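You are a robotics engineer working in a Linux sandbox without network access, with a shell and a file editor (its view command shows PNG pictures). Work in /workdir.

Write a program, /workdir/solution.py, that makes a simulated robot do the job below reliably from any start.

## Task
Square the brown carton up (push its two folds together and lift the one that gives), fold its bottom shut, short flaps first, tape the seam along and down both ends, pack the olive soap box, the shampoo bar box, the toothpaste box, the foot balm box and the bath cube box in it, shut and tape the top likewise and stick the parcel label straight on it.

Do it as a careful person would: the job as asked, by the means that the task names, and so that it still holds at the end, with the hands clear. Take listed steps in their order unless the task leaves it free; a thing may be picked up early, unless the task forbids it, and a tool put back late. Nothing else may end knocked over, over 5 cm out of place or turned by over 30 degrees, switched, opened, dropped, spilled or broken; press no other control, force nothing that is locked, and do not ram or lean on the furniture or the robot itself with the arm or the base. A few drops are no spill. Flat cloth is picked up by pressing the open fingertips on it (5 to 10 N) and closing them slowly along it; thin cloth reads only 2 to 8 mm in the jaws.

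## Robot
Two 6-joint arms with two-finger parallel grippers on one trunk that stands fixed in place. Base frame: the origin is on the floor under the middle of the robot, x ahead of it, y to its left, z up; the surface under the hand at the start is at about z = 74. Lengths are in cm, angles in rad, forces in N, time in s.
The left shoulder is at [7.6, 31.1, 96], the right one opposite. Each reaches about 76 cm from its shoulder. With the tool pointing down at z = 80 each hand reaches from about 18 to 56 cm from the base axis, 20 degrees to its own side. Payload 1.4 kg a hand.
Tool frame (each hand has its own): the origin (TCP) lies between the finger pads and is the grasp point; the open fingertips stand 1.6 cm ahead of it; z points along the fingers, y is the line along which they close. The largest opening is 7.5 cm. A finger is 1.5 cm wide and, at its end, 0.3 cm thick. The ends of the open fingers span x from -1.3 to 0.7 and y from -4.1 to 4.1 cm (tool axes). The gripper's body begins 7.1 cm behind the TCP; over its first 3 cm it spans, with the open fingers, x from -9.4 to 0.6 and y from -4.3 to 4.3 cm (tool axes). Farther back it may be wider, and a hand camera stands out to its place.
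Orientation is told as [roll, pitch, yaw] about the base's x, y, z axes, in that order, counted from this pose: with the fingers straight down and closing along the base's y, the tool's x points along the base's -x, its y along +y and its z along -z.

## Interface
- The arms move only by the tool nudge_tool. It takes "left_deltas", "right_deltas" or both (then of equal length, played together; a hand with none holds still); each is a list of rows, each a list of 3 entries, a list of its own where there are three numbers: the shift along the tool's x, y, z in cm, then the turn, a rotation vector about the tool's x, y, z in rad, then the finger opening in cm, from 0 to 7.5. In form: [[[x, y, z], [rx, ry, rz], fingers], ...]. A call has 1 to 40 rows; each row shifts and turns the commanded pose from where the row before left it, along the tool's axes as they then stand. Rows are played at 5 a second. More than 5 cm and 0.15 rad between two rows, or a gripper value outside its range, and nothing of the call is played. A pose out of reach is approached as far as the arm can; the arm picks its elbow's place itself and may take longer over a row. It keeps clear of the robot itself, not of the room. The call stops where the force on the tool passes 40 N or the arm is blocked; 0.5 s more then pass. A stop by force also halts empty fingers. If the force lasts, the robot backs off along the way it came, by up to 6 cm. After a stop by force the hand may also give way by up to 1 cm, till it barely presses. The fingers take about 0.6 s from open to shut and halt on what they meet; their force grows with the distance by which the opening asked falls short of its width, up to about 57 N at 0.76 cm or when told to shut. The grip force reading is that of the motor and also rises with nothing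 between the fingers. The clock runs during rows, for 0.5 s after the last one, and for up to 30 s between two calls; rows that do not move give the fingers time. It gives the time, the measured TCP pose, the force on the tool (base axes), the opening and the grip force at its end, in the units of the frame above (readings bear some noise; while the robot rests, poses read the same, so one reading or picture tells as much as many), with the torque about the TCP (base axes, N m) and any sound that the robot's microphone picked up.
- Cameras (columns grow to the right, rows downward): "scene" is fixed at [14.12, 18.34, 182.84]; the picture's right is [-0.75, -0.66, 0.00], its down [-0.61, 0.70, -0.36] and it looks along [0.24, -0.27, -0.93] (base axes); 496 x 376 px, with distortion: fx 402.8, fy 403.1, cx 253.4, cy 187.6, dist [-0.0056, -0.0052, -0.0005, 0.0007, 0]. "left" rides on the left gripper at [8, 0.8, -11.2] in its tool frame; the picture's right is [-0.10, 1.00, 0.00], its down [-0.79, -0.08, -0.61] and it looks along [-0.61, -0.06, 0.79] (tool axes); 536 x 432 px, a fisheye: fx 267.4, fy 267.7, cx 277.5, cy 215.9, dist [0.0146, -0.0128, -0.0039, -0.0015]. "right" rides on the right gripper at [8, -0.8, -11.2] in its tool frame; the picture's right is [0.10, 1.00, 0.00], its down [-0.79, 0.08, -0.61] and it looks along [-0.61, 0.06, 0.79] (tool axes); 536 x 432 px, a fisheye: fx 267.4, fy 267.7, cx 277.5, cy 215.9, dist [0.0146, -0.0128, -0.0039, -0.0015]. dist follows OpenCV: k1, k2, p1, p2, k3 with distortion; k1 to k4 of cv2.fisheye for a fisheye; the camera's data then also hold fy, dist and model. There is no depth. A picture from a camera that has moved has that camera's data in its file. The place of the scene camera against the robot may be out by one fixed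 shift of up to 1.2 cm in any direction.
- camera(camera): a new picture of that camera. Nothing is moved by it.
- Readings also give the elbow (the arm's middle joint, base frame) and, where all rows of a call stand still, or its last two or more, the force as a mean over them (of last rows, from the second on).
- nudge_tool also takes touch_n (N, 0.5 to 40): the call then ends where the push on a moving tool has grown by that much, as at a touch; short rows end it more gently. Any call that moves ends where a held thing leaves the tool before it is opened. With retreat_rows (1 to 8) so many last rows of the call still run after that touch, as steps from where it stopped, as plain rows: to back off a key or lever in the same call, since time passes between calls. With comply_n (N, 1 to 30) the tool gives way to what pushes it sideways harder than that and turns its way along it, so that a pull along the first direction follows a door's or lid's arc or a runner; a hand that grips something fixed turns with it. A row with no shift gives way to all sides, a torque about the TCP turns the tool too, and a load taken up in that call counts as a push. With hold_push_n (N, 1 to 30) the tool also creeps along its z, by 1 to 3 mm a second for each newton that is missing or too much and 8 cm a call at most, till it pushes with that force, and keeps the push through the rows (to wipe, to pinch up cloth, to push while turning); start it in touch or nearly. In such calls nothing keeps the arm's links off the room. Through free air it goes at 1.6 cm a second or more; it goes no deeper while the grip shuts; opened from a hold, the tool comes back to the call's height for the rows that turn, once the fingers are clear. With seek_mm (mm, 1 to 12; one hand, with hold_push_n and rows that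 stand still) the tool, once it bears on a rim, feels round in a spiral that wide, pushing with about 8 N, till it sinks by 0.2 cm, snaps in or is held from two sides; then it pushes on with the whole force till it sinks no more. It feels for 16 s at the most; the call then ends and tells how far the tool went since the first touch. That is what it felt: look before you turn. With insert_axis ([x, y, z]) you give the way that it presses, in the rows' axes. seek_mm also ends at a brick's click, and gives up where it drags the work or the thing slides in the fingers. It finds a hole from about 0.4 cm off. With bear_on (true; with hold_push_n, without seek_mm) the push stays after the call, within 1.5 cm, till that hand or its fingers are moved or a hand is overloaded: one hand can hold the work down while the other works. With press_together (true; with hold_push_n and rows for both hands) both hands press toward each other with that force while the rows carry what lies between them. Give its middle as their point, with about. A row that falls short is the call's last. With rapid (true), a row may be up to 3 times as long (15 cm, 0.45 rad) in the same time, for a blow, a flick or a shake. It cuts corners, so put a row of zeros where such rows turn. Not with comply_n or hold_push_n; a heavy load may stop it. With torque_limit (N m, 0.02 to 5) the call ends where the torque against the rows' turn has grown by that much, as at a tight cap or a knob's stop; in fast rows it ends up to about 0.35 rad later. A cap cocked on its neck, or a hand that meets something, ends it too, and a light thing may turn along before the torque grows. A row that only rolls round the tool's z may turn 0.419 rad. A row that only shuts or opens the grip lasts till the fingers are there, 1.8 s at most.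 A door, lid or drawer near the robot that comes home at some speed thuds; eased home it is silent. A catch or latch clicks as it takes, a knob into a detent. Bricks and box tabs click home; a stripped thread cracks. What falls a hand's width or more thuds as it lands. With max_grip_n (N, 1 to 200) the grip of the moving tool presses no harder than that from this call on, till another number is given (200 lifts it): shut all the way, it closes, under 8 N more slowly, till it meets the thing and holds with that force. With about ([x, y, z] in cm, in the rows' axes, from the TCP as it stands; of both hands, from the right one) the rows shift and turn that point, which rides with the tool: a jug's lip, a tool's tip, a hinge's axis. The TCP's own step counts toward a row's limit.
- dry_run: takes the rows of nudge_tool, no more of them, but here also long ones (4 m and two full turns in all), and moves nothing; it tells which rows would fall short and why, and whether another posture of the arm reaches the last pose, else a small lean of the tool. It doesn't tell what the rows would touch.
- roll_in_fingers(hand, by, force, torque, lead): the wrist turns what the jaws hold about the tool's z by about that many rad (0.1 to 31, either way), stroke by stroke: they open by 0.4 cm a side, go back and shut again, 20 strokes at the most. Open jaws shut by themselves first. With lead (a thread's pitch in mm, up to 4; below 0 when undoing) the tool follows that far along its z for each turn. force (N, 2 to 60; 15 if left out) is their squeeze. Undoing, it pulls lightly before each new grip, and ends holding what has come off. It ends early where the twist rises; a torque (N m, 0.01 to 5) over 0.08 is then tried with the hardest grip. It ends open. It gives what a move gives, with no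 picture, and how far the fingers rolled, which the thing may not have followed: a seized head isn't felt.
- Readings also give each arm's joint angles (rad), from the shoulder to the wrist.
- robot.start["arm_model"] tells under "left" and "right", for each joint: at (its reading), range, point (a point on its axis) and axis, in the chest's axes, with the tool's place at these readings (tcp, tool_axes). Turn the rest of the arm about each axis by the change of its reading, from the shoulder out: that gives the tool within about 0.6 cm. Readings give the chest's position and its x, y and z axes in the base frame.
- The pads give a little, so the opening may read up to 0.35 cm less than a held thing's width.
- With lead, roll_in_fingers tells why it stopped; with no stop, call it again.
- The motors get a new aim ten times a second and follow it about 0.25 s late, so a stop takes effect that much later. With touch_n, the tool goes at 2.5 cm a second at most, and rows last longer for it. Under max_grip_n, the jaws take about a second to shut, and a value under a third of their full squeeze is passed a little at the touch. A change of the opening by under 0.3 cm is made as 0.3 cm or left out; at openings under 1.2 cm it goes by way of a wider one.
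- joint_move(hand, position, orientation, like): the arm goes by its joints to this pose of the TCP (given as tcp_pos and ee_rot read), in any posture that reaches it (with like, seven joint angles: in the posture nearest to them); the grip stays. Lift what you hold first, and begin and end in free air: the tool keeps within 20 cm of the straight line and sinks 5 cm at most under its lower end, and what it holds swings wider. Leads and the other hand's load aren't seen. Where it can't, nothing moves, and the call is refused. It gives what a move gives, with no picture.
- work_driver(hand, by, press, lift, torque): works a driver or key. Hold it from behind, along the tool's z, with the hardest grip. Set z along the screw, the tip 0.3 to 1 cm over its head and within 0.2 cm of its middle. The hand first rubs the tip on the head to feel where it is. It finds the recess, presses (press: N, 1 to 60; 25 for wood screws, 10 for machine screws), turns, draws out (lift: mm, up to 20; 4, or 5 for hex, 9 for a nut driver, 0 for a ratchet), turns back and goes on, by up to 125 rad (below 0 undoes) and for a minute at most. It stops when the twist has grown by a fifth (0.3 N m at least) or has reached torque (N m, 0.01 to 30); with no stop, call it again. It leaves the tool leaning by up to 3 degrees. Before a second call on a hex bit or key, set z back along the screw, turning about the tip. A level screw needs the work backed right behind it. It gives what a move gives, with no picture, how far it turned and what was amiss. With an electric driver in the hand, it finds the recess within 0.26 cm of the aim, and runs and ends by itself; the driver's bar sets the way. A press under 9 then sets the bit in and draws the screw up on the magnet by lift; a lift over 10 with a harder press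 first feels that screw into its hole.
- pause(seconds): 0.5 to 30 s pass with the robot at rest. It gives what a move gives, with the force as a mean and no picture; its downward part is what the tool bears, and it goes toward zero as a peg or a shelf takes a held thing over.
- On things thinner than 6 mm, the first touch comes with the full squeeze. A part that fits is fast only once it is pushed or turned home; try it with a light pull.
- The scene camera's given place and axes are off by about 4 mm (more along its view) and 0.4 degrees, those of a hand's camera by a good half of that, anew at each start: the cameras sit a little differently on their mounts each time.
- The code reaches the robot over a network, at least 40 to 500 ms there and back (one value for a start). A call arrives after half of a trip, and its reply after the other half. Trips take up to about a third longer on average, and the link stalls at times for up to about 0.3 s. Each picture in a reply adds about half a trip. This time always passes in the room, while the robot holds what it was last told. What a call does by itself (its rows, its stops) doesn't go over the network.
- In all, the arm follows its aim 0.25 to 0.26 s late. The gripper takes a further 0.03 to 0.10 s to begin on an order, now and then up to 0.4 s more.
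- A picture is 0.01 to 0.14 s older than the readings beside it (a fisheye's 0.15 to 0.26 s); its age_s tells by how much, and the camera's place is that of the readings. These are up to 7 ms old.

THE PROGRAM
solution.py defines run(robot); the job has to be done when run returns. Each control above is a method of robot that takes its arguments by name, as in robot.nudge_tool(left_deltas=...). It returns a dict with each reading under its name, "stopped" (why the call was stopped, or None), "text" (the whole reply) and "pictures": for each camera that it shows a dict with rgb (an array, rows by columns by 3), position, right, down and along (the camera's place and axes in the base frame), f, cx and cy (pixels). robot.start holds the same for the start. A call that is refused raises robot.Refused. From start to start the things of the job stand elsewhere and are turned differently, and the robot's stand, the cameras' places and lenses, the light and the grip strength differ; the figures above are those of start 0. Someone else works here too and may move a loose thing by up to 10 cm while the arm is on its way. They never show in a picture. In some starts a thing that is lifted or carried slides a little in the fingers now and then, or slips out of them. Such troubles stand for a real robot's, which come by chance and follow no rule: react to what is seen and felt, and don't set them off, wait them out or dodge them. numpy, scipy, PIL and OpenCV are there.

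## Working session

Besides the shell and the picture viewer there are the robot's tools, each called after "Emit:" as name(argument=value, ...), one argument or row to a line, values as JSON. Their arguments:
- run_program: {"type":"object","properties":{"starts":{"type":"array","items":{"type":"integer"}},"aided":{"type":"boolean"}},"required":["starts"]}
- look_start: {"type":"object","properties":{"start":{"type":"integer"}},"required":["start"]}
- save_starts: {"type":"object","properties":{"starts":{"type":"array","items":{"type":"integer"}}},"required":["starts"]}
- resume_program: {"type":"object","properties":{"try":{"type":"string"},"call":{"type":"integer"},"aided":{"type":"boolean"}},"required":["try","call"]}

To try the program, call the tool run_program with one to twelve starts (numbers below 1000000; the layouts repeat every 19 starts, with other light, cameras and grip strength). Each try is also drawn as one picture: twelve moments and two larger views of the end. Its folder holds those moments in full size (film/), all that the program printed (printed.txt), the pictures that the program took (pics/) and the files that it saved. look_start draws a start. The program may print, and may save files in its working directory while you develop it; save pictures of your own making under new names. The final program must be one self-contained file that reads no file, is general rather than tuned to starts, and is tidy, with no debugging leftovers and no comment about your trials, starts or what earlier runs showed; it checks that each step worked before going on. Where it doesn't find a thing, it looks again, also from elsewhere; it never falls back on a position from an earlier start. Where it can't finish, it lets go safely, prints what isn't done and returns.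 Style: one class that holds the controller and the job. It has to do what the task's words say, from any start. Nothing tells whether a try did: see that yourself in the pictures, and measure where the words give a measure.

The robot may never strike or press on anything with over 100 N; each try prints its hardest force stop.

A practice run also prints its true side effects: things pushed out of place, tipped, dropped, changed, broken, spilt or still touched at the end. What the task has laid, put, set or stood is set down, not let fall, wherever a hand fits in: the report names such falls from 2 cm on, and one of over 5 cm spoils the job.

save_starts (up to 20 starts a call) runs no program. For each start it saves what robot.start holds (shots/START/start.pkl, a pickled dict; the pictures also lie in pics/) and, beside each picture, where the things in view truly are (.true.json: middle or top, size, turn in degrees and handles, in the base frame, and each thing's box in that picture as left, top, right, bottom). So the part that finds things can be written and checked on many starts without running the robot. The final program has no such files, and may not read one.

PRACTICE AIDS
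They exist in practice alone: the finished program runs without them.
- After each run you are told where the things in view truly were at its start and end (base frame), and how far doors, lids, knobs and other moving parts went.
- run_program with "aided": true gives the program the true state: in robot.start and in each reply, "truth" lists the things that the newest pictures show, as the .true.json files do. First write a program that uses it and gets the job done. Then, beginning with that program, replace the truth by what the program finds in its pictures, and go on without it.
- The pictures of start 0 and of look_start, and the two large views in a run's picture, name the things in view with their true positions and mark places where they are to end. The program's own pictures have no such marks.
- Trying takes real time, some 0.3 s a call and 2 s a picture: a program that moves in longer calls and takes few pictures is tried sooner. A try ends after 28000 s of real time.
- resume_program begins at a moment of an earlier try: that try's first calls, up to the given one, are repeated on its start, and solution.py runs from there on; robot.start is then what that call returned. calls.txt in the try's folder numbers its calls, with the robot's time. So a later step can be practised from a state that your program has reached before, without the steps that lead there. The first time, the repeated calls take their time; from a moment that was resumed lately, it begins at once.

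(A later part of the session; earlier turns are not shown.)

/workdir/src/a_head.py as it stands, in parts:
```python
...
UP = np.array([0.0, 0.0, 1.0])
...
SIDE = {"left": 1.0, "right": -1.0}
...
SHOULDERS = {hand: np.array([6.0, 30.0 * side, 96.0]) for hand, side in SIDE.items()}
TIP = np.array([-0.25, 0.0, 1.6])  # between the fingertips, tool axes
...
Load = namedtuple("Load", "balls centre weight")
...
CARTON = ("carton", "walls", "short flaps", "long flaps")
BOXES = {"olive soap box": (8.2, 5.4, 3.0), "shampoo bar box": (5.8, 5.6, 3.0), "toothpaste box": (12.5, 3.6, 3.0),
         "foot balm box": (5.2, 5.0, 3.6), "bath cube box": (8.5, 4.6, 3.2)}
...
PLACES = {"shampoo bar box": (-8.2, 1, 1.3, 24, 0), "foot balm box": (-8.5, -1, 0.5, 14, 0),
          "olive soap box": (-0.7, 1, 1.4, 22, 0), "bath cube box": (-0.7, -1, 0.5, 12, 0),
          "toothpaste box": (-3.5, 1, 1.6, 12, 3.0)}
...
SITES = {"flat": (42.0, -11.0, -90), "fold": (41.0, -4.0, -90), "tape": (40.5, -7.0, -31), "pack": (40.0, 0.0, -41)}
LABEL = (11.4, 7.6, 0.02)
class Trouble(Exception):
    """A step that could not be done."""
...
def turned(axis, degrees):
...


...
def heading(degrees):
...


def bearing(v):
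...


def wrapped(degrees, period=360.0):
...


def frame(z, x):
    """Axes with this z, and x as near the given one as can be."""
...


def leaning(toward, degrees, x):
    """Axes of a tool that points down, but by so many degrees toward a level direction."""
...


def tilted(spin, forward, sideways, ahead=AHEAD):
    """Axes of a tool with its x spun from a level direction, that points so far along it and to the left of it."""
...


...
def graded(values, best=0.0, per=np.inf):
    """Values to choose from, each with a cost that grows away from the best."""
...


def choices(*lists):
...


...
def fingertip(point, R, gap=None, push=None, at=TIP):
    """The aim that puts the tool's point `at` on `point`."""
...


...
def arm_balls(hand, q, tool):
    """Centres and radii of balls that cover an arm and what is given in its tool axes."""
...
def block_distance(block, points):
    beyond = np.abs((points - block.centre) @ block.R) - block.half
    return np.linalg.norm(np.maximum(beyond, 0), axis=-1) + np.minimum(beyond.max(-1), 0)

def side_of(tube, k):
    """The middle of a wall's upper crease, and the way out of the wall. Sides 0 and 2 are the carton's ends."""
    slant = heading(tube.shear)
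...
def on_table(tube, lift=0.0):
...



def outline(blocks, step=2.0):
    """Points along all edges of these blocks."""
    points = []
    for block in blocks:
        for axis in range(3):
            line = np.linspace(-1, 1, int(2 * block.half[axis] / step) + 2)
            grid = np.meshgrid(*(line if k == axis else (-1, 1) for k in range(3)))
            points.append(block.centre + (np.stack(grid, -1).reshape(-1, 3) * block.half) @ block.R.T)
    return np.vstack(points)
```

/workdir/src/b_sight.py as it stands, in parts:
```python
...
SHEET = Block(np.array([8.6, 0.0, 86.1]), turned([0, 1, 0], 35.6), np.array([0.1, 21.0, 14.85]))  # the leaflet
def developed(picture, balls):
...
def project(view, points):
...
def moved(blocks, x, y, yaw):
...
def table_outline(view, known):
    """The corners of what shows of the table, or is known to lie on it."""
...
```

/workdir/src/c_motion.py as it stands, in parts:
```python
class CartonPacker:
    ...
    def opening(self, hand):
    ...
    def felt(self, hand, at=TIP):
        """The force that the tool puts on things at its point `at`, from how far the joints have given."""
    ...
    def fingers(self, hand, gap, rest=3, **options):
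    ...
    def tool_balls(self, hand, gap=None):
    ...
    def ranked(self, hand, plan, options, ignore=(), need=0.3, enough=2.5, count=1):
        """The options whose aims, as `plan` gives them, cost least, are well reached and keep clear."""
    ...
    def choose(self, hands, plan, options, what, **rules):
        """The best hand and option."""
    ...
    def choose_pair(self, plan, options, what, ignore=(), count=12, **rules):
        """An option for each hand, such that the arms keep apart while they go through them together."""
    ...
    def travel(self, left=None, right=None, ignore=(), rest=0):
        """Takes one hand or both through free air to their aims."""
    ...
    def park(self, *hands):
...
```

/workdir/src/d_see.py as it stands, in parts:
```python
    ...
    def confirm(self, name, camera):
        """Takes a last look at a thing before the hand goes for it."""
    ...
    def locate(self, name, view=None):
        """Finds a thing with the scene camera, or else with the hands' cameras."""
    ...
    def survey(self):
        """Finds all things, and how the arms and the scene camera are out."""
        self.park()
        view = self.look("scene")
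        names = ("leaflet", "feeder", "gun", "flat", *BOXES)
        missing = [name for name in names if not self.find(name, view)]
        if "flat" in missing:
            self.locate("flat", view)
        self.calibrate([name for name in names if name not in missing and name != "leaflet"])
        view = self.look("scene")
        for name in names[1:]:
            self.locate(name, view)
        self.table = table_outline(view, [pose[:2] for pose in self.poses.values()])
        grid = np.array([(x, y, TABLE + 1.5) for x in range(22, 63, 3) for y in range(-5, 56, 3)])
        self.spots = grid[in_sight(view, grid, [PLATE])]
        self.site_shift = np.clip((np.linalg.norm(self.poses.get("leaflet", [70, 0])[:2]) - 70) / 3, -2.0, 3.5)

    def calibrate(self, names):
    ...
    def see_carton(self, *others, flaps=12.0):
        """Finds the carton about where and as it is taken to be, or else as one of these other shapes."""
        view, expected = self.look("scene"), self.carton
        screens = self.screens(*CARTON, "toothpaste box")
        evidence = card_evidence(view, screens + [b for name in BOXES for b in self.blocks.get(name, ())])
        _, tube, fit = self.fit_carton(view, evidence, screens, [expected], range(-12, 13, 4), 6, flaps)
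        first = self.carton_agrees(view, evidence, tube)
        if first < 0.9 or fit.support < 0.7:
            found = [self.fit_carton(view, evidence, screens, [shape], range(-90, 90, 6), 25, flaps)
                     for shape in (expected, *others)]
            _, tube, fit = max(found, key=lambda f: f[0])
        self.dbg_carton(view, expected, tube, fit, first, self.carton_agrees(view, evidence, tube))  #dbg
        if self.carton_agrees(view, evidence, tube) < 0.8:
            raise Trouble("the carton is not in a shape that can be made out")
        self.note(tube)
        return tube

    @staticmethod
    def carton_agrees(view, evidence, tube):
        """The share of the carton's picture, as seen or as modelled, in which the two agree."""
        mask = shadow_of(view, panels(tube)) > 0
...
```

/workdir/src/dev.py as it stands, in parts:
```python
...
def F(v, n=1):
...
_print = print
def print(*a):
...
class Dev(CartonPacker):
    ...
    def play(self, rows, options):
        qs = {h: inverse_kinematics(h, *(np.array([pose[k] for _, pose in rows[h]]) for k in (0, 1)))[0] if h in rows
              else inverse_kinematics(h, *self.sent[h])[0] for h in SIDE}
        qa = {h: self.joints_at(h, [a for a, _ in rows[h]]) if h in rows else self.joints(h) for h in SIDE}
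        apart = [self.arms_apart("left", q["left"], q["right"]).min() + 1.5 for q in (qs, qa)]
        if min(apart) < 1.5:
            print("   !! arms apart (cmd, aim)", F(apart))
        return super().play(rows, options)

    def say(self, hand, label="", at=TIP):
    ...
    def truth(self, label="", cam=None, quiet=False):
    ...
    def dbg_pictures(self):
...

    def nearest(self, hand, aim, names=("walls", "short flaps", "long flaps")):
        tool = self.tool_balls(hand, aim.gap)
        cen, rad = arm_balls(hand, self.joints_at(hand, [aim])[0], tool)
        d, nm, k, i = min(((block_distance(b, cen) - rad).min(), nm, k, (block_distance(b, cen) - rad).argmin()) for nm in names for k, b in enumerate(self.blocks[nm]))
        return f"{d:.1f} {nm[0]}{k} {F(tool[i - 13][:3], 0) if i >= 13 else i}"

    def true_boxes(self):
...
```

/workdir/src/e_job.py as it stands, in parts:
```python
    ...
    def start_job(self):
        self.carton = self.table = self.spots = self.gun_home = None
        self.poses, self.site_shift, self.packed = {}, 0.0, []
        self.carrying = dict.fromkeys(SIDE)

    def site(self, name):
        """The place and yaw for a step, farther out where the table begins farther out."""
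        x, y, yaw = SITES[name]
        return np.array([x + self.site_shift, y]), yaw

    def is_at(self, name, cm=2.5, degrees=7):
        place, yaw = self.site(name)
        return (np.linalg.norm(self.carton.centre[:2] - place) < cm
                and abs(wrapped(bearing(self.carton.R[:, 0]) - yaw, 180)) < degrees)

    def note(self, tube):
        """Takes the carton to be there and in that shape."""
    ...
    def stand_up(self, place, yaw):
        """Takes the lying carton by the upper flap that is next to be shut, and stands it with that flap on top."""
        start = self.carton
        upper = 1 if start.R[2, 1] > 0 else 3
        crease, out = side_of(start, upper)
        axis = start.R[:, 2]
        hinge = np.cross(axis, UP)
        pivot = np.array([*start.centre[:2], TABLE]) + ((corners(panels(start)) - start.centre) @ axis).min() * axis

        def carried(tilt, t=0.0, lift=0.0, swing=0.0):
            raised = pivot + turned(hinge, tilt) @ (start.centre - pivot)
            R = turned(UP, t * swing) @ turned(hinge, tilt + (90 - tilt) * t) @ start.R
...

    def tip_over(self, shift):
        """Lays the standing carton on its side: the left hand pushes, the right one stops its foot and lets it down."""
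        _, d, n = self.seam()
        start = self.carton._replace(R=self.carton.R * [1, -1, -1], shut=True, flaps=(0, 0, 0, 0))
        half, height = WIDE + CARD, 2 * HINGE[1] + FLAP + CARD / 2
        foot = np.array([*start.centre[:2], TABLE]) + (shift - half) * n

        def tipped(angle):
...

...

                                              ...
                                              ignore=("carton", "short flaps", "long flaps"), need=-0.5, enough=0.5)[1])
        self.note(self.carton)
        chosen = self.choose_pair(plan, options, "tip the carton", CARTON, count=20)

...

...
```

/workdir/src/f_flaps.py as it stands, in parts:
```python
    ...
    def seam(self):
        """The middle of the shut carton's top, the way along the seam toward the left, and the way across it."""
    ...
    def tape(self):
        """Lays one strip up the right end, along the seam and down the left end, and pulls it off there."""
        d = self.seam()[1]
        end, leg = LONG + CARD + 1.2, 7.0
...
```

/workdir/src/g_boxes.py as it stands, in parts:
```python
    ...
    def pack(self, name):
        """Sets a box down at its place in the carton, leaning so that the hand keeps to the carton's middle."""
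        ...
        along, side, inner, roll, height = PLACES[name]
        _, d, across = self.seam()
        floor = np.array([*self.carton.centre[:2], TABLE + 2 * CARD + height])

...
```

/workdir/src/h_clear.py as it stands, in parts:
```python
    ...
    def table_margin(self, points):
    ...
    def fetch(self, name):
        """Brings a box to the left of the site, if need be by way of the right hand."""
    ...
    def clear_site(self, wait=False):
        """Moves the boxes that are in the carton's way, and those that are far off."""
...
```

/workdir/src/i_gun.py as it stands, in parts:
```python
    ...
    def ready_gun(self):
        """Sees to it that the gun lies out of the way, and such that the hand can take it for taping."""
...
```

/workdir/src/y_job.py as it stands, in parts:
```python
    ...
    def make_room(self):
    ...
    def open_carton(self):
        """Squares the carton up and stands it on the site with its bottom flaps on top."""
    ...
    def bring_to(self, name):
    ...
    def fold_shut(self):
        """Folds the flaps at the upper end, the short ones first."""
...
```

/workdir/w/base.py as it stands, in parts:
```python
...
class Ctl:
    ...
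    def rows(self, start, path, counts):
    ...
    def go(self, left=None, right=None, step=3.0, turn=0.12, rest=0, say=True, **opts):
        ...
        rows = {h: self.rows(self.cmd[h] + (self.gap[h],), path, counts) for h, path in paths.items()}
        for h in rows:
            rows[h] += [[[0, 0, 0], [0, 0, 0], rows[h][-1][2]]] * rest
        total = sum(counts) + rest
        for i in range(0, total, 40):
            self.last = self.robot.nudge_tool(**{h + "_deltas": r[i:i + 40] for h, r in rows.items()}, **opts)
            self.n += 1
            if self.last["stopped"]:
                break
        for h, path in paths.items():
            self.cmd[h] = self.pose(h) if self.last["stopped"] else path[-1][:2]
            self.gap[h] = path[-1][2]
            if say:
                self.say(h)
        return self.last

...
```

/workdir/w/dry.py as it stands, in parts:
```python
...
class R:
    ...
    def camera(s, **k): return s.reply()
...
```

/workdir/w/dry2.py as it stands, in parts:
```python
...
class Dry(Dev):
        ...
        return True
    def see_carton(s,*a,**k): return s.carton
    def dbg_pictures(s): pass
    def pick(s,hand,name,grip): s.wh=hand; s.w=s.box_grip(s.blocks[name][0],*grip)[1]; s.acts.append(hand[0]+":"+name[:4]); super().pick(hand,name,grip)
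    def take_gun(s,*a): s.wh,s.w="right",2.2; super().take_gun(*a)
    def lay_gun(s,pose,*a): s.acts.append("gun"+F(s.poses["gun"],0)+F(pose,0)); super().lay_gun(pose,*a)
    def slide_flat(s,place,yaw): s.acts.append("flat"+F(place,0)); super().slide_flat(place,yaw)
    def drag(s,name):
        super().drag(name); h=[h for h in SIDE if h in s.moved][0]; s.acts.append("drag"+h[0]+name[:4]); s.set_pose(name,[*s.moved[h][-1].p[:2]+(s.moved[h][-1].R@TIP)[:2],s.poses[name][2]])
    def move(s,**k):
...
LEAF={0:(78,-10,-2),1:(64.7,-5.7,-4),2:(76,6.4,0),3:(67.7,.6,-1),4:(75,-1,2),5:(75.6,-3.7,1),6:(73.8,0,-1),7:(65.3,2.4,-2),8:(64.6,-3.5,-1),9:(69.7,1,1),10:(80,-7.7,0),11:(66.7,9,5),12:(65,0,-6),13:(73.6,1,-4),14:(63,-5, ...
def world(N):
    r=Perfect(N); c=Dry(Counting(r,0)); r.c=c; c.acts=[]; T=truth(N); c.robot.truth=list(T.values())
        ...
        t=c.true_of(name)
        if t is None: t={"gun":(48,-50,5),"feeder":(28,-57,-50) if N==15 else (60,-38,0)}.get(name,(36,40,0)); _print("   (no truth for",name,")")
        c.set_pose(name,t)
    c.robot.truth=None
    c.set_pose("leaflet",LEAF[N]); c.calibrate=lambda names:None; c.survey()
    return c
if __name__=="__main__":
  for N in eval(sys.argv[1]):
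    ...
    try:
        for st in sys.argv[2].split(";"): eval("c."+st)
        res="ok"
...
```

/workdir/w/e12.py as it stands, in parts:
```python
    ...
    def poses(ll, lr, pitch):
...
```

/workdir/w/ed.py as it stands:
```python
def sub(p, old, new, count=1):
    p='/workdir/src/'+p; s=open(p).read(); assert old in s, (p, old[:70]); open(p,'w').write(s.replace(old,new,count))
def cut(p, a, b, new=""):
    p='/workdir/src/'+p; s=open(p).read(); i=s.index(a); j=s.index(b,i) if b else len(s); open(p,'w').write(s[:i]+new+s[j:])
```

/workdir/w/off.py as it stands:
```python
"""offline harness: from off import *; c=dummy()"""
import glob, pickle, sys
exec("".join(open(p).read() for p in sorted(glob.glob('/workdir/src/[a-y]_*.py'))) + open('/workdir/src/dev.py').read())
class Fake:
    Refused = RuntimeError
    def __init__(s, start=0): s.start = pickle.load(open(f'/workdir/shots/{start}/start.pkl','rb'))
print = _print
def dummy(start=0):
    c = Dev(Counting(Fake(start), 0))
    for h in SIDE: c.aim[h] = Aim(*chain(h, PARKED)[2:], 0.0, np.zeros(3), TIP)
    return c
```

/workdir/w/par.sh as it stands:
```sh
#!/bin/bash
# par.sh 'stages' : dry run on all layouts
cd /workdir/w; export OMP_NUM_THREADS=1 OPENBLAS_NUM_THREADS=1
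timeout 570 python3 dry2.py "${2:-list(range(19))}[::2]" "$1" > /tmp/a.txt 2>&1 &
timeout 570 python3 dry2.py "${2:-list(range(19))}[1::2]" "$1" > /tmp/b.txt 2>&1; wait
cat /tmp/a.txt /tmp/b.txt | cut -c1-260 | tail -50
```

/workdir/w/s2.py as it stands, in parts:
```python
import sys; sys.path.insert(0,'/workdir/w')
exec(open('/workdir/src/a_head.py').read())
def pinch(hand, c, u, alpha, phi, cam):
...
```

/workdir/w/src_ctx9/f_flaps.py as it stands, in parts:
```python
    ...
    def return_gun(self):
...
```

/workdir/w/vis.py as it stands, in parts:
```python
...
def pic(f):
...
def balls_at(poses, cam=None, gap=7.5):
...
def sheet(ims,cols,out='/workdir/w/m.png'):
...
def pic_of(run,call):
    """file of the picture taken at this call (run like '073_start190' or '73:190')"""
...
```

```bash
cd /workdir/w; cat > t7.py <<'E'
from vis import *
im=cv2.imread(pic_of('073_start190',29)); print(im.shape)
import sys
cv2.imwrite('m.png',cv2.resize(im,None,fx=2,fy=2,interpolation=cv2.INTER_CUBIC))
E
python3 t7.py; ls ../runs/071_start17; cat ../shots/0/pics/*scene*.true.json | head -80 | tr -d '\n ' | cut -c1-2500
```

```text
(376, 496, 3)
calls.txt
film
film.png
pics
printed.txt
solution.py
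state_laid.pkl
state_left.pkl
state_over.pkl
{"time_s":0.0,"things":[{"name":"browncarton","centre":[43.1,-16.4,74.2],"size":[23.0,10.1,0.4],"yaw":-109.0,"tilt":0,"foot_top_z":[74.0,74.3]},{"name":"olivesoapbox","centre":[33.4,25.3,75.5],"size":[8.2,5.4,3.0],"yaw":24.0,"tilt":0,"foot_top_z":[74.0,77.0],"box":[157,292,196,324]},{"name":"browncartoninside","top":[38.8,-14.9,82.3],"size":[21.8,14.8],"yaw":-109.0},{"name":"shampoobarbox","centre":[60.9,8.6,75.5],"size":[5.8,5.6,3.0],"yaw":154.0,"tilt":0,"foot_top_z":[74.0,77.0],"box":[135,180,163,209]},{"name":"toothpastebox","centre":[61.5,20.3,75.5],"size":[12.5,3.6,3.0],"yaw":-130.0,"tilt":0,"foot_top_z":[74.0,77.0],"box":[92,212,141,234]},{"name":"footbalmbox","centre":[49.1,17.6,75.8],"size":[5.2,5.0,3.6],"yaw":49.0,"tilt":0,"foot_top_z":[74.0,77.6],"box":[144,234,167,257]},{"name":"bathcubebox","centre":[47.0,30.0,75.6],"size":[8.5,4.6,3.2],"yaw":-52.0,"tilt":0,"foot_top_z":[74.0,77.2],"box":[113,268,140,304]},{"name":"parcellabel","centre":[63.9,-34.3,81.5],"size":[7.6,11.4,0.0],"yaw":-98.0,"tilt":0,"foot_top_z":[81.4,81.6],"box":[221,61,264,99]},{"name":"browncartonrightbottomflap","centre":[28.5,-32.0,74.5],"handles":[[26.3,-28.5,74.4]],"moves":"turns","axis":[0.32,0.95,-0.03],"pivot":[32.4,-33.3,74.5],"now":-0.0,"shut_open":[90.0,0.0]},{"name":"browncartonbackbottomflap","centre":[29.3,-28.6,75.1],"handles":[[25.0,-31.1,75.1]],"moves":"turns","axis":[-0.32,-0.95,0.0],"pivot":[33.1,-29.9,75.1],"now":0.0,"shut_open":[90.0,0.0],"box":[279,144,359,202]},{"name":"browncartonbackwall","centre":[37.9,-31.5,75.1],"moves":"turns","axis":[-0.95,0.32,0.0],"pivot":[34.2,-42.4,74.9],"now":178.0,"shut_open":[90.0,0.0],"box":[260,117,344,179]},{"name":"browncartonbacktopflap","centre":[46.6,-34.5,75.1],"handles":[[49.6,-35.5,75.1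]],"moves":"turns","axis":[0.32,0.95,0.0],"pivot":[42.7,-33.1,75.1],"now":0.0,"shut_open":[90.0,0.0],"box":[248,98,324,151]},{"name":"bluetapegun","centre":[49.9,-55.6,76.9],"size":[30.7,12.5,5.8],"yaw":-4.0,"tilt":0,"foot_top_z":[74.0,79.8],"handles":[[40.4,-56.6,76.9]],"box":[293,27,365,101]},{"name":"browncartonfrontbottomflap","centre":[34.4,-13.4,74.2],"handles":[[32.6,-8.9,74.2]],"moves":"turns","axis":[0.32,0.95,0.0],"pivot":[38.3,-14.7,74.2],"now":0.0,"shut_open":[90.0,0.0],"box":[231,179,312,230]}]}
```

```bash
cd /workdir/w; python3 -c "
from vis import *
im=cv2.imread('m.png'); print(im.shape)"; ls ../runs/073_start190/pics | head -50; grep -n "camera" ../runs/073_start190/calls.txt | head -30
```

```text
(752, 992, 3)
000_left.json
000_left.png
000_right.json
000_right.png
000_scene.json
000_scene.png
002_scene.json
002_scene.png
005_left.json
005_left.png
007_left.json
007_left.png
010_left.json
010_left.png
012_left.json
012_left.png
015_left.json
015_left.png
017_left.json
017_left.png
021_right.json
021_right.png
024_right.json
024_right.png
026_right.json
026_right.png
029_right.json
029_right.png
032_right.json
032_right.png
034_right.json
034_right.png
037_scene.json
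037_scene.png
040_left.json
040_left.png
042_left.json
042_left.png
045_left.json
045_left.png
047_left.json
047_left.png
050_left.json
050_left.png
052_left.json
052_left.png
055_left.json
055_left.png
063_scene.json
063_scene.png
2:2 3.5 s camera
4:4 22.3 s camera
6:6 26.2 s camera
8:8 28.6 s camera
10:10 33.3 s camera
12:12 37.6 s camera
14:14 40.3 s camera
17:17 49.2 s camera
19:19 53.7 s camera
21:21 56.5 s camera
23:23 60.3 s camera
25:25 65.5 s camera
27:27 68.8 s camera
29:29 73.7 s camera
31:31 81.5 s camera
33:33 83.8 s camera
35:35 86.6 s camera
37:37 88.9 s camera
39:39 91.7 s camera
41:41 95.2 s camera
43:43 99.5 s camera
49:49 115.0 s camera
51:51 121.6 s camera
53:53 123.9 s camera
55:55 127.4 s camera
57:57 133.8 s camera
59:59 138.2 s camera
61:61 144.2 s camera
63:63 149.5 s camera
64:64 149.7 s camera
```

View /workdir/w/m.png

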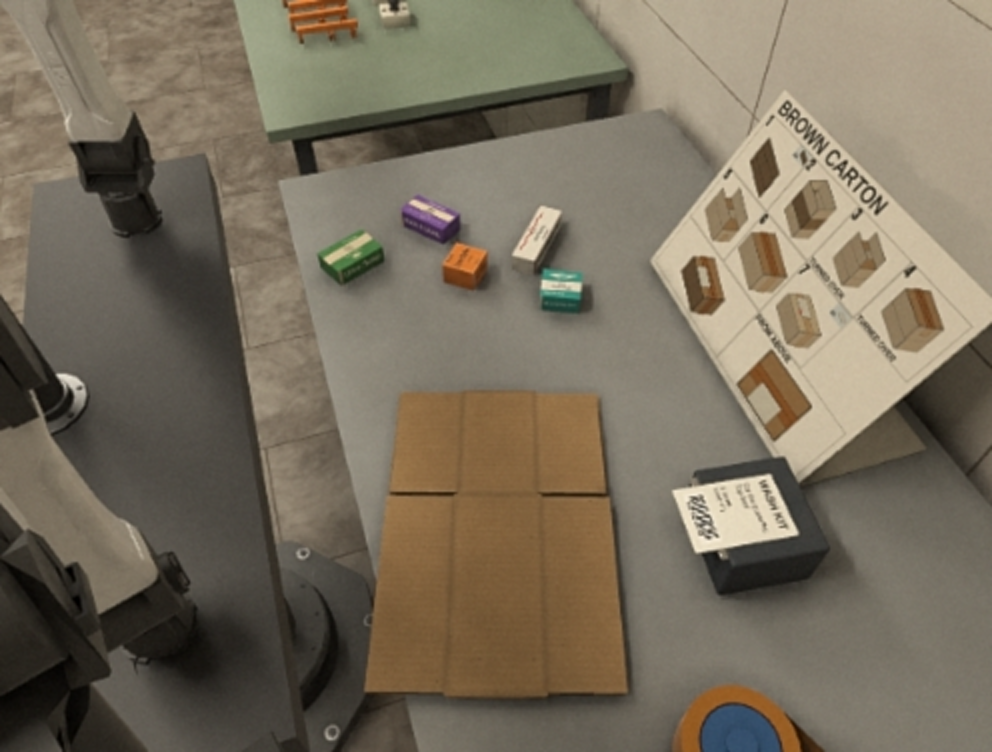

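```bash
cd /workdir/w; cat > t7.py <<'E'
from vis import *
from dry2 import LEAF
ims=[]
for run,N in (('073_start190',0),('073_start191',1),('073_start194',4)):
    f=f'/workdir/runs/{run}/pics/002_scene.png'; p=pic(f); v=developed(p,balls_at({}))
    B=moved([SHEET],*LEAF[N])[0]
    a=np.arange(-22,22,1/16); b=np.arange(-16,16,1/16)
    pts=B.centre-a[None,:,None]*B.R[:,1]-b[:,None,None]*B.R[:,2]
    ims.append(cv2.remap(cv2.imread(f),project(v,pts).astype(np.float32),None,cv2.INTER_CUBIC))
sheet(ims,3)
E
python3 t7.py
```

```text
(no output)
```

View /workdir/w/m.png

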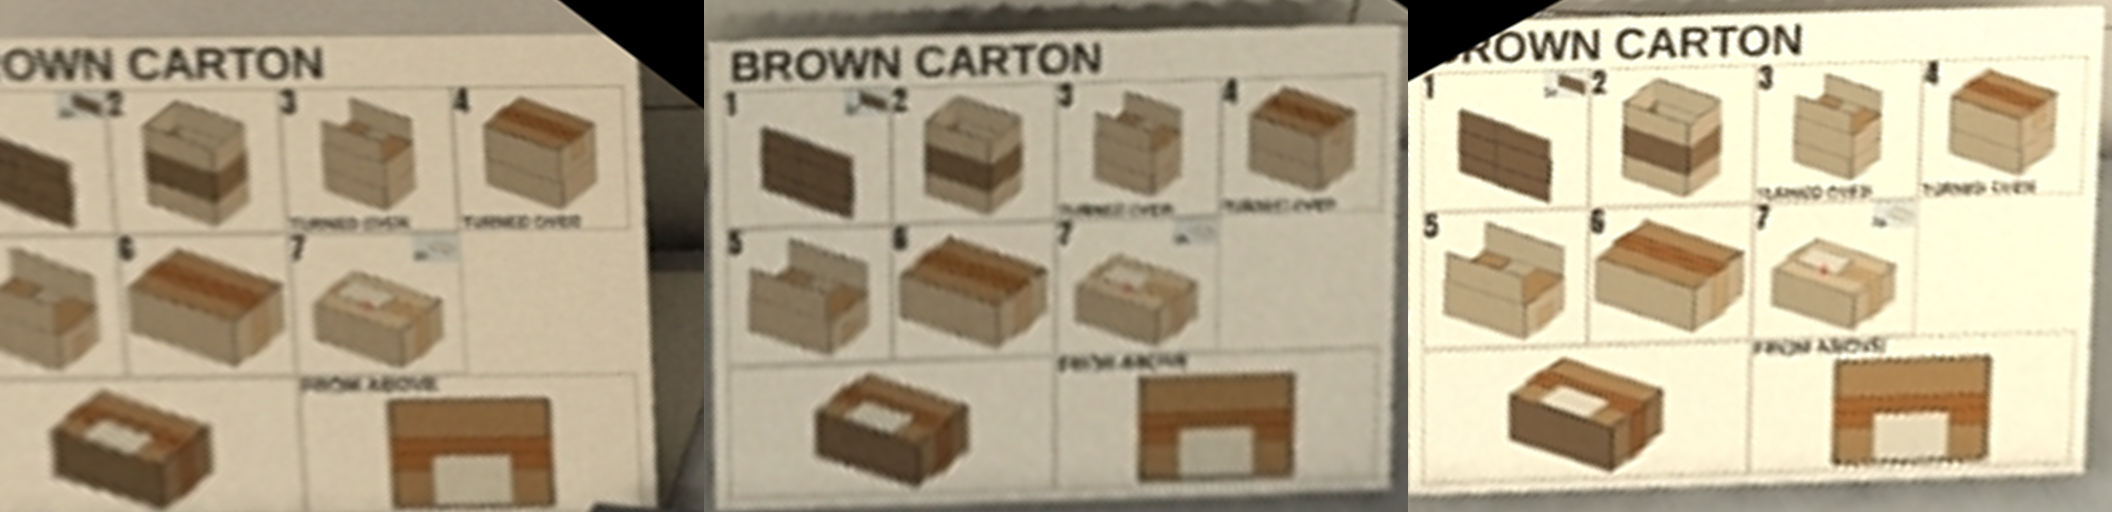

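```bash
cd /workdir; python3 -c "
import cv2
im=cv2.imread('runs/071_start17/film.png'); print(im.shape)
h=im.shape[0]; cv2.imwrite('w/m.png',im[int(h*0.55):])"; ls runs/071_start17/film; cat runs/071_start17/printed.txt | tail -12 | cut -c1-250
```

```text
(1000, 1280, 3)
00_718s.png
01_718s.png
02_718s.png
03_718s.png
04_732s.png
05_732s.png
06_742s.png
07_742s.png
08_757s.png
09_757s.png
10_757s.png
11_757s.png
      330 45 [('(-2.1 -2.2 4.4)', -118.0, 39, [85.7, 92.3], [7.6, 11.4, 0.0])] 0.01 (3.1 -0.3 -0.8) None
      332 35 [('(-1.3 -2.3 3.1)', -118.0, 39, [84.4, 91.0], [7.6, 11.4, 0.0])] 0.01 (1.8 -0.3 -0.4) None
      334 25 [('(-1.0 -2.3 2.4)', -118.0, 28, [84.4, 89.5], [7.6, 11.4, 0.0])] 0.01 (1.3 -0.2 -0.2) None
      336 15 [('(-0.8 -2.4 1.6)', -118.0, 18, [84.4, 88.0], [7.6, 11.4, 0.0])] 0.01 (1.6 -0.2 -0.4) None
      338 8 [('(-0.5 -2.4 1.0)', -118.0, 8, [84.4, 86.8], [7.6, 11.4, 0.0])] 0.01 (2.7 0.0 -0.5) None
== laid call 338 t=750
      340 open [('(-0.5 -2.4 0.8)', -118.0, 8, [84.5, 86.3], [7.6, 11.4, 0.0])] 1.51 (0.6 0.1 0.7) None
      342 1.5 [('(-0.4 -2.5 0.0)', -118.0, 1, [84.4, 84.7], [7.6, 11.4, 0.0])] 1.51 (1.5 -0.3 -0.2) None
      344 3 [('(-0.4 -2.5 0.0)', -118.0, 1, [84.4, 84.7], [7.6, 11.4, 0.0])] 1.51 (0.7 -0.3 0.2) None
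      346 6 [('(-0.4 -2.5 0.0)', -118.0, 1, [84.4, 84.7], [7.6, 11.4, 0.0])] 1.51 (1.2 -0.3 -0.1) None
      348  [('(-0.4 -2.5 0.0)', -118.0, 1, [84.4, 84.7], [7.6, 11.4, 0.0])] 1.51 (0.1 0.2 0.7) None
== left call 349 t=757
```

View /workdir/w/m.png

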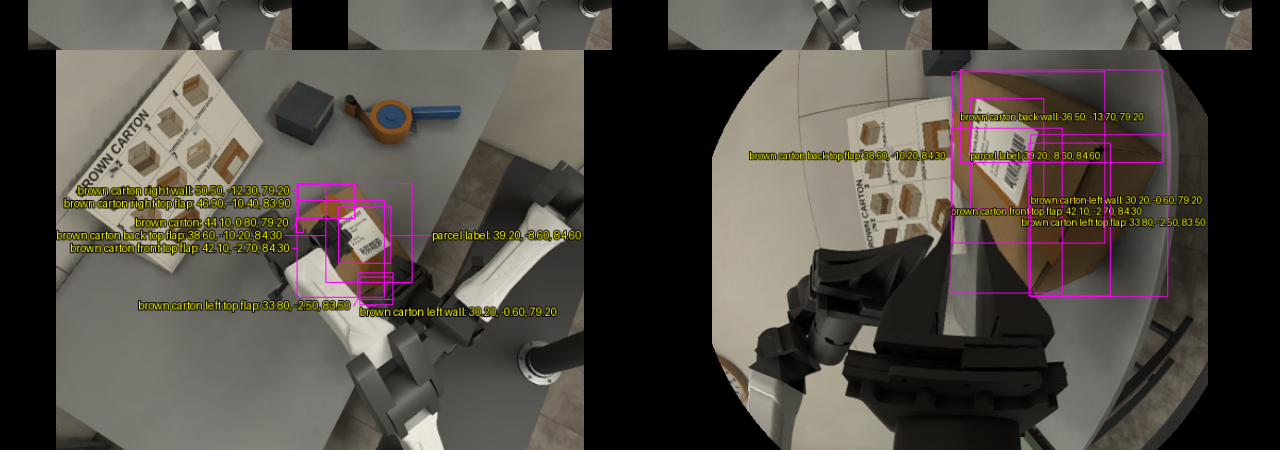

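```bash
cd /workdir
cd w; cat > p1.py <<'E'
from ed import *
open('/workdir/src/j_label.py','w').write('''
    # ---------------------------------------------------------------- the label

    @staticmethod
    def pinch(spot, way, posture, gap=0.0):
        """The aim that has the fingertips over and under a level sheet, whose far end lies that way."""
        skew, pitch, side = posture
        z = turned(UP, skew) @ way
        return fingertip(spot, turned(np.cross(UP, way), pitch) @ frame(z, side * np.cross(UP, z)), gap)

    def peeling(self, posture):
        """The aims that take the label by its free end and draw it off the feeder."""
        middle, way = np.array([*self.poses["feeder"][:2], 81.5]), heading(self.poses["feeder"][2])
        return [self.pinch(middle - (4 + back) * way + z * UP, way, posture, gap) for back, z, gap in
                ((7, 1.5, 2.5), (3.5, 0, 2.5), (0, 0, 2.5), (3, 1, 0.0), (8, 7, 0.0), (9, 13, 0.0))]

    def label_place(self, side):
        """The label's middle, on a long flap of the shut carton."""
        return self.seam()[0] + 3.0 * side * self.carton.R[:, 1]

    def laying(self, posture, side, end):
        """The aims that set the label's far end on the carton, lower it and draw the fingers off it."""
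        way = end * self.seam()[1]
        far = self.label_place(side) + LABEL[0] / 2 * way
        steps = [(45, 0, 4, 0.0), *((angle, 0, 0, 0.0) for angle in (45, 35, 25, 15, 8)),
                 (8, 0, 0.7, 1.5), (8, 5, 0.7, 1.5), (8, 5, 5, 1.5)]
        return [self.pinch(far - (9.5 * heading(angle)[0] + back) * way + (9.5 * heading(angle)[1] + z) * UP, way, posture, gap)
                for angle, back, z, gap in steps]

    def fetch_label(self):
        """Takes the label off the feeder and lays it on the carton."""
        self.locate("feeder")
        postures = choices(graded(range(-30, 31, 10), 0, 60), graded((20, 27, 34), 27, 20), graded((-1, 1)))
        postures = [(-score, option) for score, option, _ in
                    self.ranked("right", lambda _, *o: self.peeling(o), postures, ("feeder",), count=len(postures))]
        options = choices(postures, graded((1, -1), 1, 2), graded((-1, 1)))
        option = self.choose(["right"], lambda _, *o: self.laying(*o), options, "lay the label", ignore=CARTON)[1]
        self.travel(right=self.peeling(option[0])[0], rest=2)
        self.confirm("feeder", "right")
        aims = self.peeling(option[0])
        self.move(right=aims[1:3], step=1.2, rest=1)
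        self.fingers("right", 0.0, rest=5, max_grip_n=30)
        self.dbg_label("pinched")  #dbg
        self.move(right=aims[3:], step=1.2)
        self.dbg_label("peeled")  #dbg
        droop = self.aim["right"].R.T @ (heading(self.poses["feeder"][2]) - 0.8 * UP)
        self.held["right"] = Load(np.array([(*(TIP + far * droop), 3.0) for far in (3, 6)]), TIP, 0.0)
        aims = self.laying(*option)
        self.travel(right=aims[0], ignore=CARTON[:1])
        self.held["right"] = None
        self.dbg_label("over")  #dbg
        self.move(right=aims[1:6], step=1.0, rest=1)
        self.dbg_label("laid")  #dbg
        self.move(right=aims[6], rest=3)
        self.move(right=aims[7:], step=1.0)
        self.dbg_label("left")  #dbg
        return self.label_place(option[1])

    def press_label(self, middle):
        """Presses the label on, from its middle out."""
        _, d, across = self.seam()
        R = leaning(middle * [1, 1, 0] - SHOULDERS["right"] * [1, 1, 0], 10, d)

        def plan(_, spin, lean):
            R = tilted(spin, lean, 0, d)
            return [fingertip(middle + along * d + z * UP, R, 4.0, -push * UP) for along in (0, 4.3, -4.3)
                    for z, push in ((2, 0), (0, 0), (0, 12), (0, 0), (2, 0))]

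        options = choices(graded((0, 180)), graded(range(-30, 31, 10), 0, 40))
        hand, option = self.choose(SIDE, plan, options, "press the label on", ignore=CARTON)
        aims = plan(hand, *option)
        self.travel(**{hand: aims[0]}, ignore=CARTON[:1])
        self.move(**{hand: aims[1:]}, step=1.2)
        self.dbg_label("pressed")  #dbg
''')
sub('j_label.py','''        R = leaning(middle * [1, 1, 0] - SHOULDERS["right"] * [1, 1, 0], 10, d)
''','')
sub('j_label.py','_, d, across = self.seam()','d = self.seam()[1]')
s=open('/workdir/src/y_job.py').read()
s+='''
    def tape_shut(self):
        """Tapes the seam at the upper end."""
        self.locate("gun")
        self.ready_gun()
        self.take_gun()
        self.tape()
        self.park("left")
        self.lay_gun(self.poses["gun"])
        self.park()
        if min(self.see_carton(flaps=20).flaps[1::2]) < 75:
            raise Trouble("the tape does not hold the flaps")
        self.dbg_inspect()  #dbg

    def turn_over(self):
        """Stands the carton on its taped bottom."""
        if not self.carton.shut:
            self.note(self.carton._replace(R=self.carton.R * [1, -1, -1], shear=90.0, shut=True, flaps=(0, 0, 0, 0)))
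        for _ in range(5):
            if self.carton.R[2, 2] > 0.5:
                return
            if self.carton.R[2, 2] < -0.5:
                self.tip_over()
            else:
                self.stand_up(*self.site("pack"))
            self.park()
            self.see_carton(*tumbled(self.carton))
        raise Trouble("the carton does not come to stand on its bottom")

    def pack_boxes(self):
        self.clear_site()
        self.bring_to("pack")
        for name in PLACES:
            if name not in self.packed:
                try:
                    self.pack(name)
                except NoWay:
                    self.fetch(name)
                    self.pack(name)
                self.packed.append(name)
                self.dbg_packed()  #dbg

    def stick_label(self):
        self.press_label(self.fetch_label())
        self.park()
        self.dbg_inspect()  #dbg
'''
open('/workdir/src/y_job.py','w').write(s)
sub('a_head.py','''


def outline(''','''

def tumbled(tube):
    """The other ways in which a carton can rest when it has rolled over its long edges."""
    return [on_table(tube._replace(R=turned(tube.R[:, 0], angle) @ tube.R)) for angle in (90, 180, 270)]


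def outline(''')
sub('a_head.py','''.min(-1), 0)

def side_of''' if 0 else '''np.minimum(beyond.max(-1), 0)

def side_of''','''np.minimum(beyond.max(-1), 0)


def side_of''')
sub('e_job.py','def tip_over(self, shift):','def tip_over(self):')
sub('e_job.py','''        start = self.carton._replace(R=self.carton.R * [1, -1, -1], shut=True, flaps=(0, 0, 0, 0))
''','''        start = self.carton
        shift = next((far for far in range(4, 11) if self.table_margin([(start.centre + (far - 21) * n)[:2]]) > 5.5), 11)
''')
sub('e_job.py','''        self.note(self.carton)
        chosen = self.choose_pair(plan, options, "tip''','''        self.note(start)
        chosen = self.choose_pair(plan, options, "tip''')
sub('dev.py','''    def nearest(self''','''    def dbg_label(self, what):
        top, d, n = self.seam()
        self.robot.camera(camera="scene" if what in ("over", "pressed", "left") else "right")
        t = [t for t in self.robot.truth or [] if t["name"] == "parcel label"]
        print("     L", self.robot.n, what, [(F([(x["centre"] - top) @ v for v in (d, n, UP)]), round(wrapped(x["yaw"] + 90 - bearing(d), 180)), x["tilt"], x["foot_top_z"]) for x in t], self.opening("right"), F(self.felt("right")), self.last["stopped"] or "", *re.findall("heard.*", self.last["text"]))

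    def dbg_packed(self):
        self.truth("packed", "left"); self.true_boxes()

    def dbg_inspect(self):
        pass

    def nearest(self''')
sub('dev.py','''        return super().play(rows, options)
''','''        for h in rows:
            cen, rad = arm_balls(h, qa[h], self.tool_balls(h, rows[h][0][0].gap))
            near = [(round(min((block_distance(b, cen) - rad).min() for b in bl), 1), nm) for nm, bl in self.blocks.items() if nm in ("leaflet", "feeder", "robot") or nm in BOXES and nm not in self.packed and h == "right"]
            if min(near)[0] < 0.5 and "pinch" not in str(options):
                self.warn(f"{h} {min(near)[0]} {min(near)[1]} in " + "<".join(f.name for f in traceback.extract_stack()[-3:-6:-1]))
        stopped = super().play(rows, options)
        if stopped:
            print(f"   ## STOP[{self.robot.n}]", self.last["stopped"], "in", "<".join(f.name for f in traceback.extract_stack()[-3:-6:-1]))
        return stopped

    def warn(self, text):
        print("   !! near", text)
''')
E
python3 p1.py; python3 - <<'E'
s=open('/workdir/w/dry2.py').read()
s=s.replace('''        if t is None: t={"gun":(48,-50,5),''','''        if name=="gun" and N in GUNS: t=GUNS[N]
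        if name=="flat" and t is None: t={11:(36,0,-90),16:(51,0,-79)}[N]
        if t is None: t={"gun":(LEAF[N][0]-28,-47,10),''')
s=s.replace('def world(N):','GUNS={0:(50,-56,-4),1:(36,-44,22),2:(47,-39,10),3:(36,-48.5,22),4:(49,-54,16),5:(48,-47,16),9:(47,-49,12),11:(43,-39,17),12:(36,-44,12),15:(3.9,-55.5,-54),17:(47.6,-48.2,0)}\ndef world(N):')
s=s.replace('''    def dbg_pictures(s): pass''','''    def dbg_pictures(s): pass
    def dbg_label(s,w): pass
    def dbg_packed(s): pass
    def dbg_inspect(s): pass
    def warn(s,t):
        k=t.split(" ",2)[2]
        if k not in s.__dict__.setdefault("warned",[]) and not ("box" in k and "put_aside" in k) and not ("feeder" in k and "fetch_label" in k): s.warned.append(k); s.acts.append("["+t[0]+t[t.index(" "):].split("<")[0]+"]")''')
s=s.replace('''    def see_carton(s,*a,**k): return s.carton''','''    def see_carton(s,*a,**k): return s.carton''')
s=s.replace('''        for st in sys.argv[2].split(";"): eval("c."+st)''','''        for st in (ALL if sys.argv[2]=="all" else sys.argv[2]).split(";"): eval("c."+st)''')
s=s.replace('if __name__','ALL="make_room();open_carton();fold_shut();tape_shut();turn_over();pack_boxes();fold_shut();tape_shut();return_gun();stick_label()"\nif __name__')
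open('/workdir/w/dry2.py','w').write(s)
E
cat off.py | head -20; python3 - <<'E'
import sys; sys.path.insert(0,'/workdir/w')
import os; os.chdir('/workdir/w')
from dry2 import *
for N in range(19):
    c=world(N); e=[x for x in np.arange(0,45,0.5) if c.table_margin([(x,-12)])>0]
    _print(N,LEAF[N],'edge',e[0] if e else None,'feeder',F(c.poses['feeder'],0),'gun',F(c.poses['gun'],0),'flat',F(c.poses['flat'],0))
E
```

```text
"""offline harness: from off import *; c=dummy()"""
import glob, pickle, sys
exec("".join(open(p).read() for p in sorted(glob.glob('/workdir/src/[a-y]_*.py'))) + open('/workdir/src/dev.py').read())
class Fake:
    Refused = RuntimeError
    def __init__(s, start=0): s.start = pickle.load(open(f'/workdir/shots/{start}/start.pkl','rb'))
print = _print
def dummy(start=0):
    c = Dev(Counting(Fake(start), 0))
    for h in SIDE: c.aim[h] = Aim(*chain(h, PARKED)[2:], 0.0, np.zeros(3), TIP)
    return cTraceback (most recent call last):
  File "<stdin>", line 6, in <module>
NameError: name '_print' is not defined. Did you mean: 'print'?
```

```bash
cd /workdir/w; python3 - <<'E'
from dry2 import *
for N in range(19):
    c=world(N); e=[x for x in np.arange(0,45,0.5) if c.table_margin([(x,-12)])>0]
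    sys.stdout.write(" ".join(map(str,(N,LEAF[N],'edge',e[0] if e else None,'feeder',F(c.poses['feeder'],0),'gun',F(c.poses['gun'],0),'flat',F(c.poses['flat'],0))))+"\n")
E
```

```text
0 (78, -10, -2) edge 26.5 feeder (64 -34 -8) gun (50 -56 -4) flat (40 -24 -109)
1 (64.7, -5.7, -4) edge 27.0 feeder (59 -37 6) gun (36 -44 22) flat (28 -16 -92)
2 (76, 6.4, 0) edge 25.0 feeder (66 -25 0) gun (47 -39 10) flat (44 -5 -90)
3 (67.7, 0.6, -1) edge 17.0 feeder (60 -31 -24) gun (36 -48 22) flat (32 -13 -66)
4 (75, -1, 2) edge 28.5 feeder (62 -35 -1) gun (49 -54 16) flat (36 -16 -82)
5 (75.6, -3.7, 1) edge 34.5 feeder (72 -41 28) gun (48 -47 16) flat (44 -20 -90)
   (no truth for gun )
6 (73.8, 0, -1) edge 25.5 feeder (72 -36 -16) gun (46 -47 10) flat (44 -18 -113)
   (no truth for gun )
7 (65.3, 2.4, -2) edge 18.0 feeder (56 -30 0) gun (37 -47 10) flat (34 -10 -90)
   (no truth for gun )
8 (64.6, -3.5, -1) edge 26.5 feeder (65 -36 27) gun (37 -47 10) flat (31 -18 -76)
9 (69.7, 1, 1) edge 26.0 feeder (69 -32 24) gun (47 -49 12) flat (43 -12 -92)
   (no truth for gun )
10 (80, -7.7, 0) edge 30.0 feeder (71 -40 0) gun (52 -47 10) flat (49 -20 -90)
11 (66.7, 9, 5) edge 29.0 feeder (66 -27 -5) gun (43 -39 17) flat (36 0 -90)
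12 (65, 0, -6) edge 24.0 feeder (59 -33 3) gun (36 -44 12) flat (38 -7 -58)
   (no truth for gun )
13 (73.6, 1, -4) edge 25.0 feeder (68 -33 -21) gun (46 -47 10) flat (45 -14 -82)
   (no truth for gun )
14 (63, -5, 2) edge 27.0 feeder (63 -35 -3) gun (35 -47 10) flat (32 -15 -62)
15 (54.5, -39, -45) edge 18.0 feeder (28 -47 -59) gun (4 -56 -54) flat (20 -24 -129)
   (no truth for gun )
16 (79.7, 10, 1.5) edge 31.0 feeder (74 -28 -12) gun (52 -47 10) flat (51 0 -79)
17 (76, -3, 0) edge 26.0 feeder (66 -35 0) gun (48 -48 0) flat (44 -15 -90)
   (no truth for gun )
18 (61, -13, -1) edge 25.0 feeder (51 -45 0) gun (33 -47 10) flat (29 -25 -90)
```

```bash
cd /workdir/w; cat > p2.py <<'E'
from ed import *
sub('d_see.py','''        self.site_shift = np.clip((np.linalg.norm(self.poses.get("leaflet", [70, 0])[:2]) - 70) / 3, -2.0, 3.5)
''','')
sub('e_job.py','self.poses, self.site_shift, self.packed = {}, 0.0, []','self.poses, self.packed = {}, []')
cut('e_job.py','    def site(self, name):','    def is_at','''    @staticmethod
    def site(name):
        return np.array(SITES[name][:2]), SITES[name][2]

''')
sub('d_see.py','''        self.note(tube)
        return tube

    @staticmethod
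    def carton_agrees''','''        self.note(tube)
        self.table = table_outline(view, self.table[:, 0])
        return tube

    @staticmethod
    def carton_agrees''')
s=open('dry2.py').read()
s=s.replace('c.survey()\n','c.survey()\n    c.table=np.float32([(np.array([*LEAF[N][:2],0])+turned(UP,LEAF[N][2])@[x,y,0])[:2] for x,y in ((-50,-75),(25,-75),(25,60),(-50,60))])[:,None]\n')
open('dry2.py','w').write(s)
E
python3 p2.py; ./par.sh all "[0,1,7,10,14,15,17,18]"
```

```text
0 ok gun(50 -56 -4)(50 -56 26) l:foot l:toot l:sham flat(42 -11) gun(50 -56 26)(50 -56 26) l:sham l:foot l:oliv l:bath l:toot [r -0.5 robot in move] gun(50 -56 26)(50 -56 26) gun(50 -56 26)(50 -56 -4) t=795 calls=293 cpu=34
   (no truth for gun )
7 TROUBLE open_carton() there is no way to stand the carton up | choose < stand_up < open_carton < <module> gun(37 -47 10)(37 -47 20) l:oliv l:toot l:foot flat(38 -11) t=122 calls=54 cpu=5
   (no truth for gun )
14 ok l:sham l:bath l:oliv l:foot flat(42 -11) gun(35 -47 10)(35 -47 10) l:sham l:foot l:oliv l:bath l:toot [r -0.5 robot in move] gun(35 -47 10)(35 -47 10) t=777 calls=278 cpu=38
17 ok gun(48 -48 0)(45 -48 25) l:sham l:bath l:foot flat(42 -11) gun(45 -48 25)(45 -48 25) l:sham l:foot l:oliv l:bath l:toot [r -0.5 robot in move] gun(45 -48 25)(45 -48 25) gun(45 -48 25)(48 -48 0) t=797 calls=293 cpu=36
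1 ok l:sham l:toot l:oliv l:foot flat(42 -7) gun(36 -44 22)(36 -44 22) l:sham l:foot l:oliv l:bath l:toot [r -0.5 robot in move] gun(36 -44 22)(36 -44 22) t=772 calls=278 cpu=40
   (no truth for gun )
10 ok gun(52 -47 10)(46 -47 30) l:sham l:foot r:oliv [r -0.2 olive soap box in move] [r -1.6 olive soap box in move] l:oliv flat(42 -11) gun(46 -47 30)(46 -47 30) l:sham l:foot l:oliv l:bath l:toot [r -0.5 robot in move] gun(46 -47 30)(46 -47 30) gun(46 -47 30
15 TROUBLE make_room() the olive soap box cannot be fetched | fetch < clear_site < make_room < <module> l:sham dragltoot dragltoot [r -0.3 toothpaste box in move] dragrtoot r:bath [r -1.7 bath cube box in move] draglbath r:foot [r 0.0 foot balm box in move] [r
   (no truth for gun )
18 ok [r -1.3 feeder in move] gun(33 -47 10)(33 -53 10) [r 0.1 feeder in move] l:toot l:oliv [l 0.2 robot in move] l:bath l:sham l:foot flat(42 -11) [r -0.9 feeder in move] gun(33 -53 10)(33 -53 10) l:sham l:foot l:oliv l:bath l:toot [r -0.5 robot in move] gun
```

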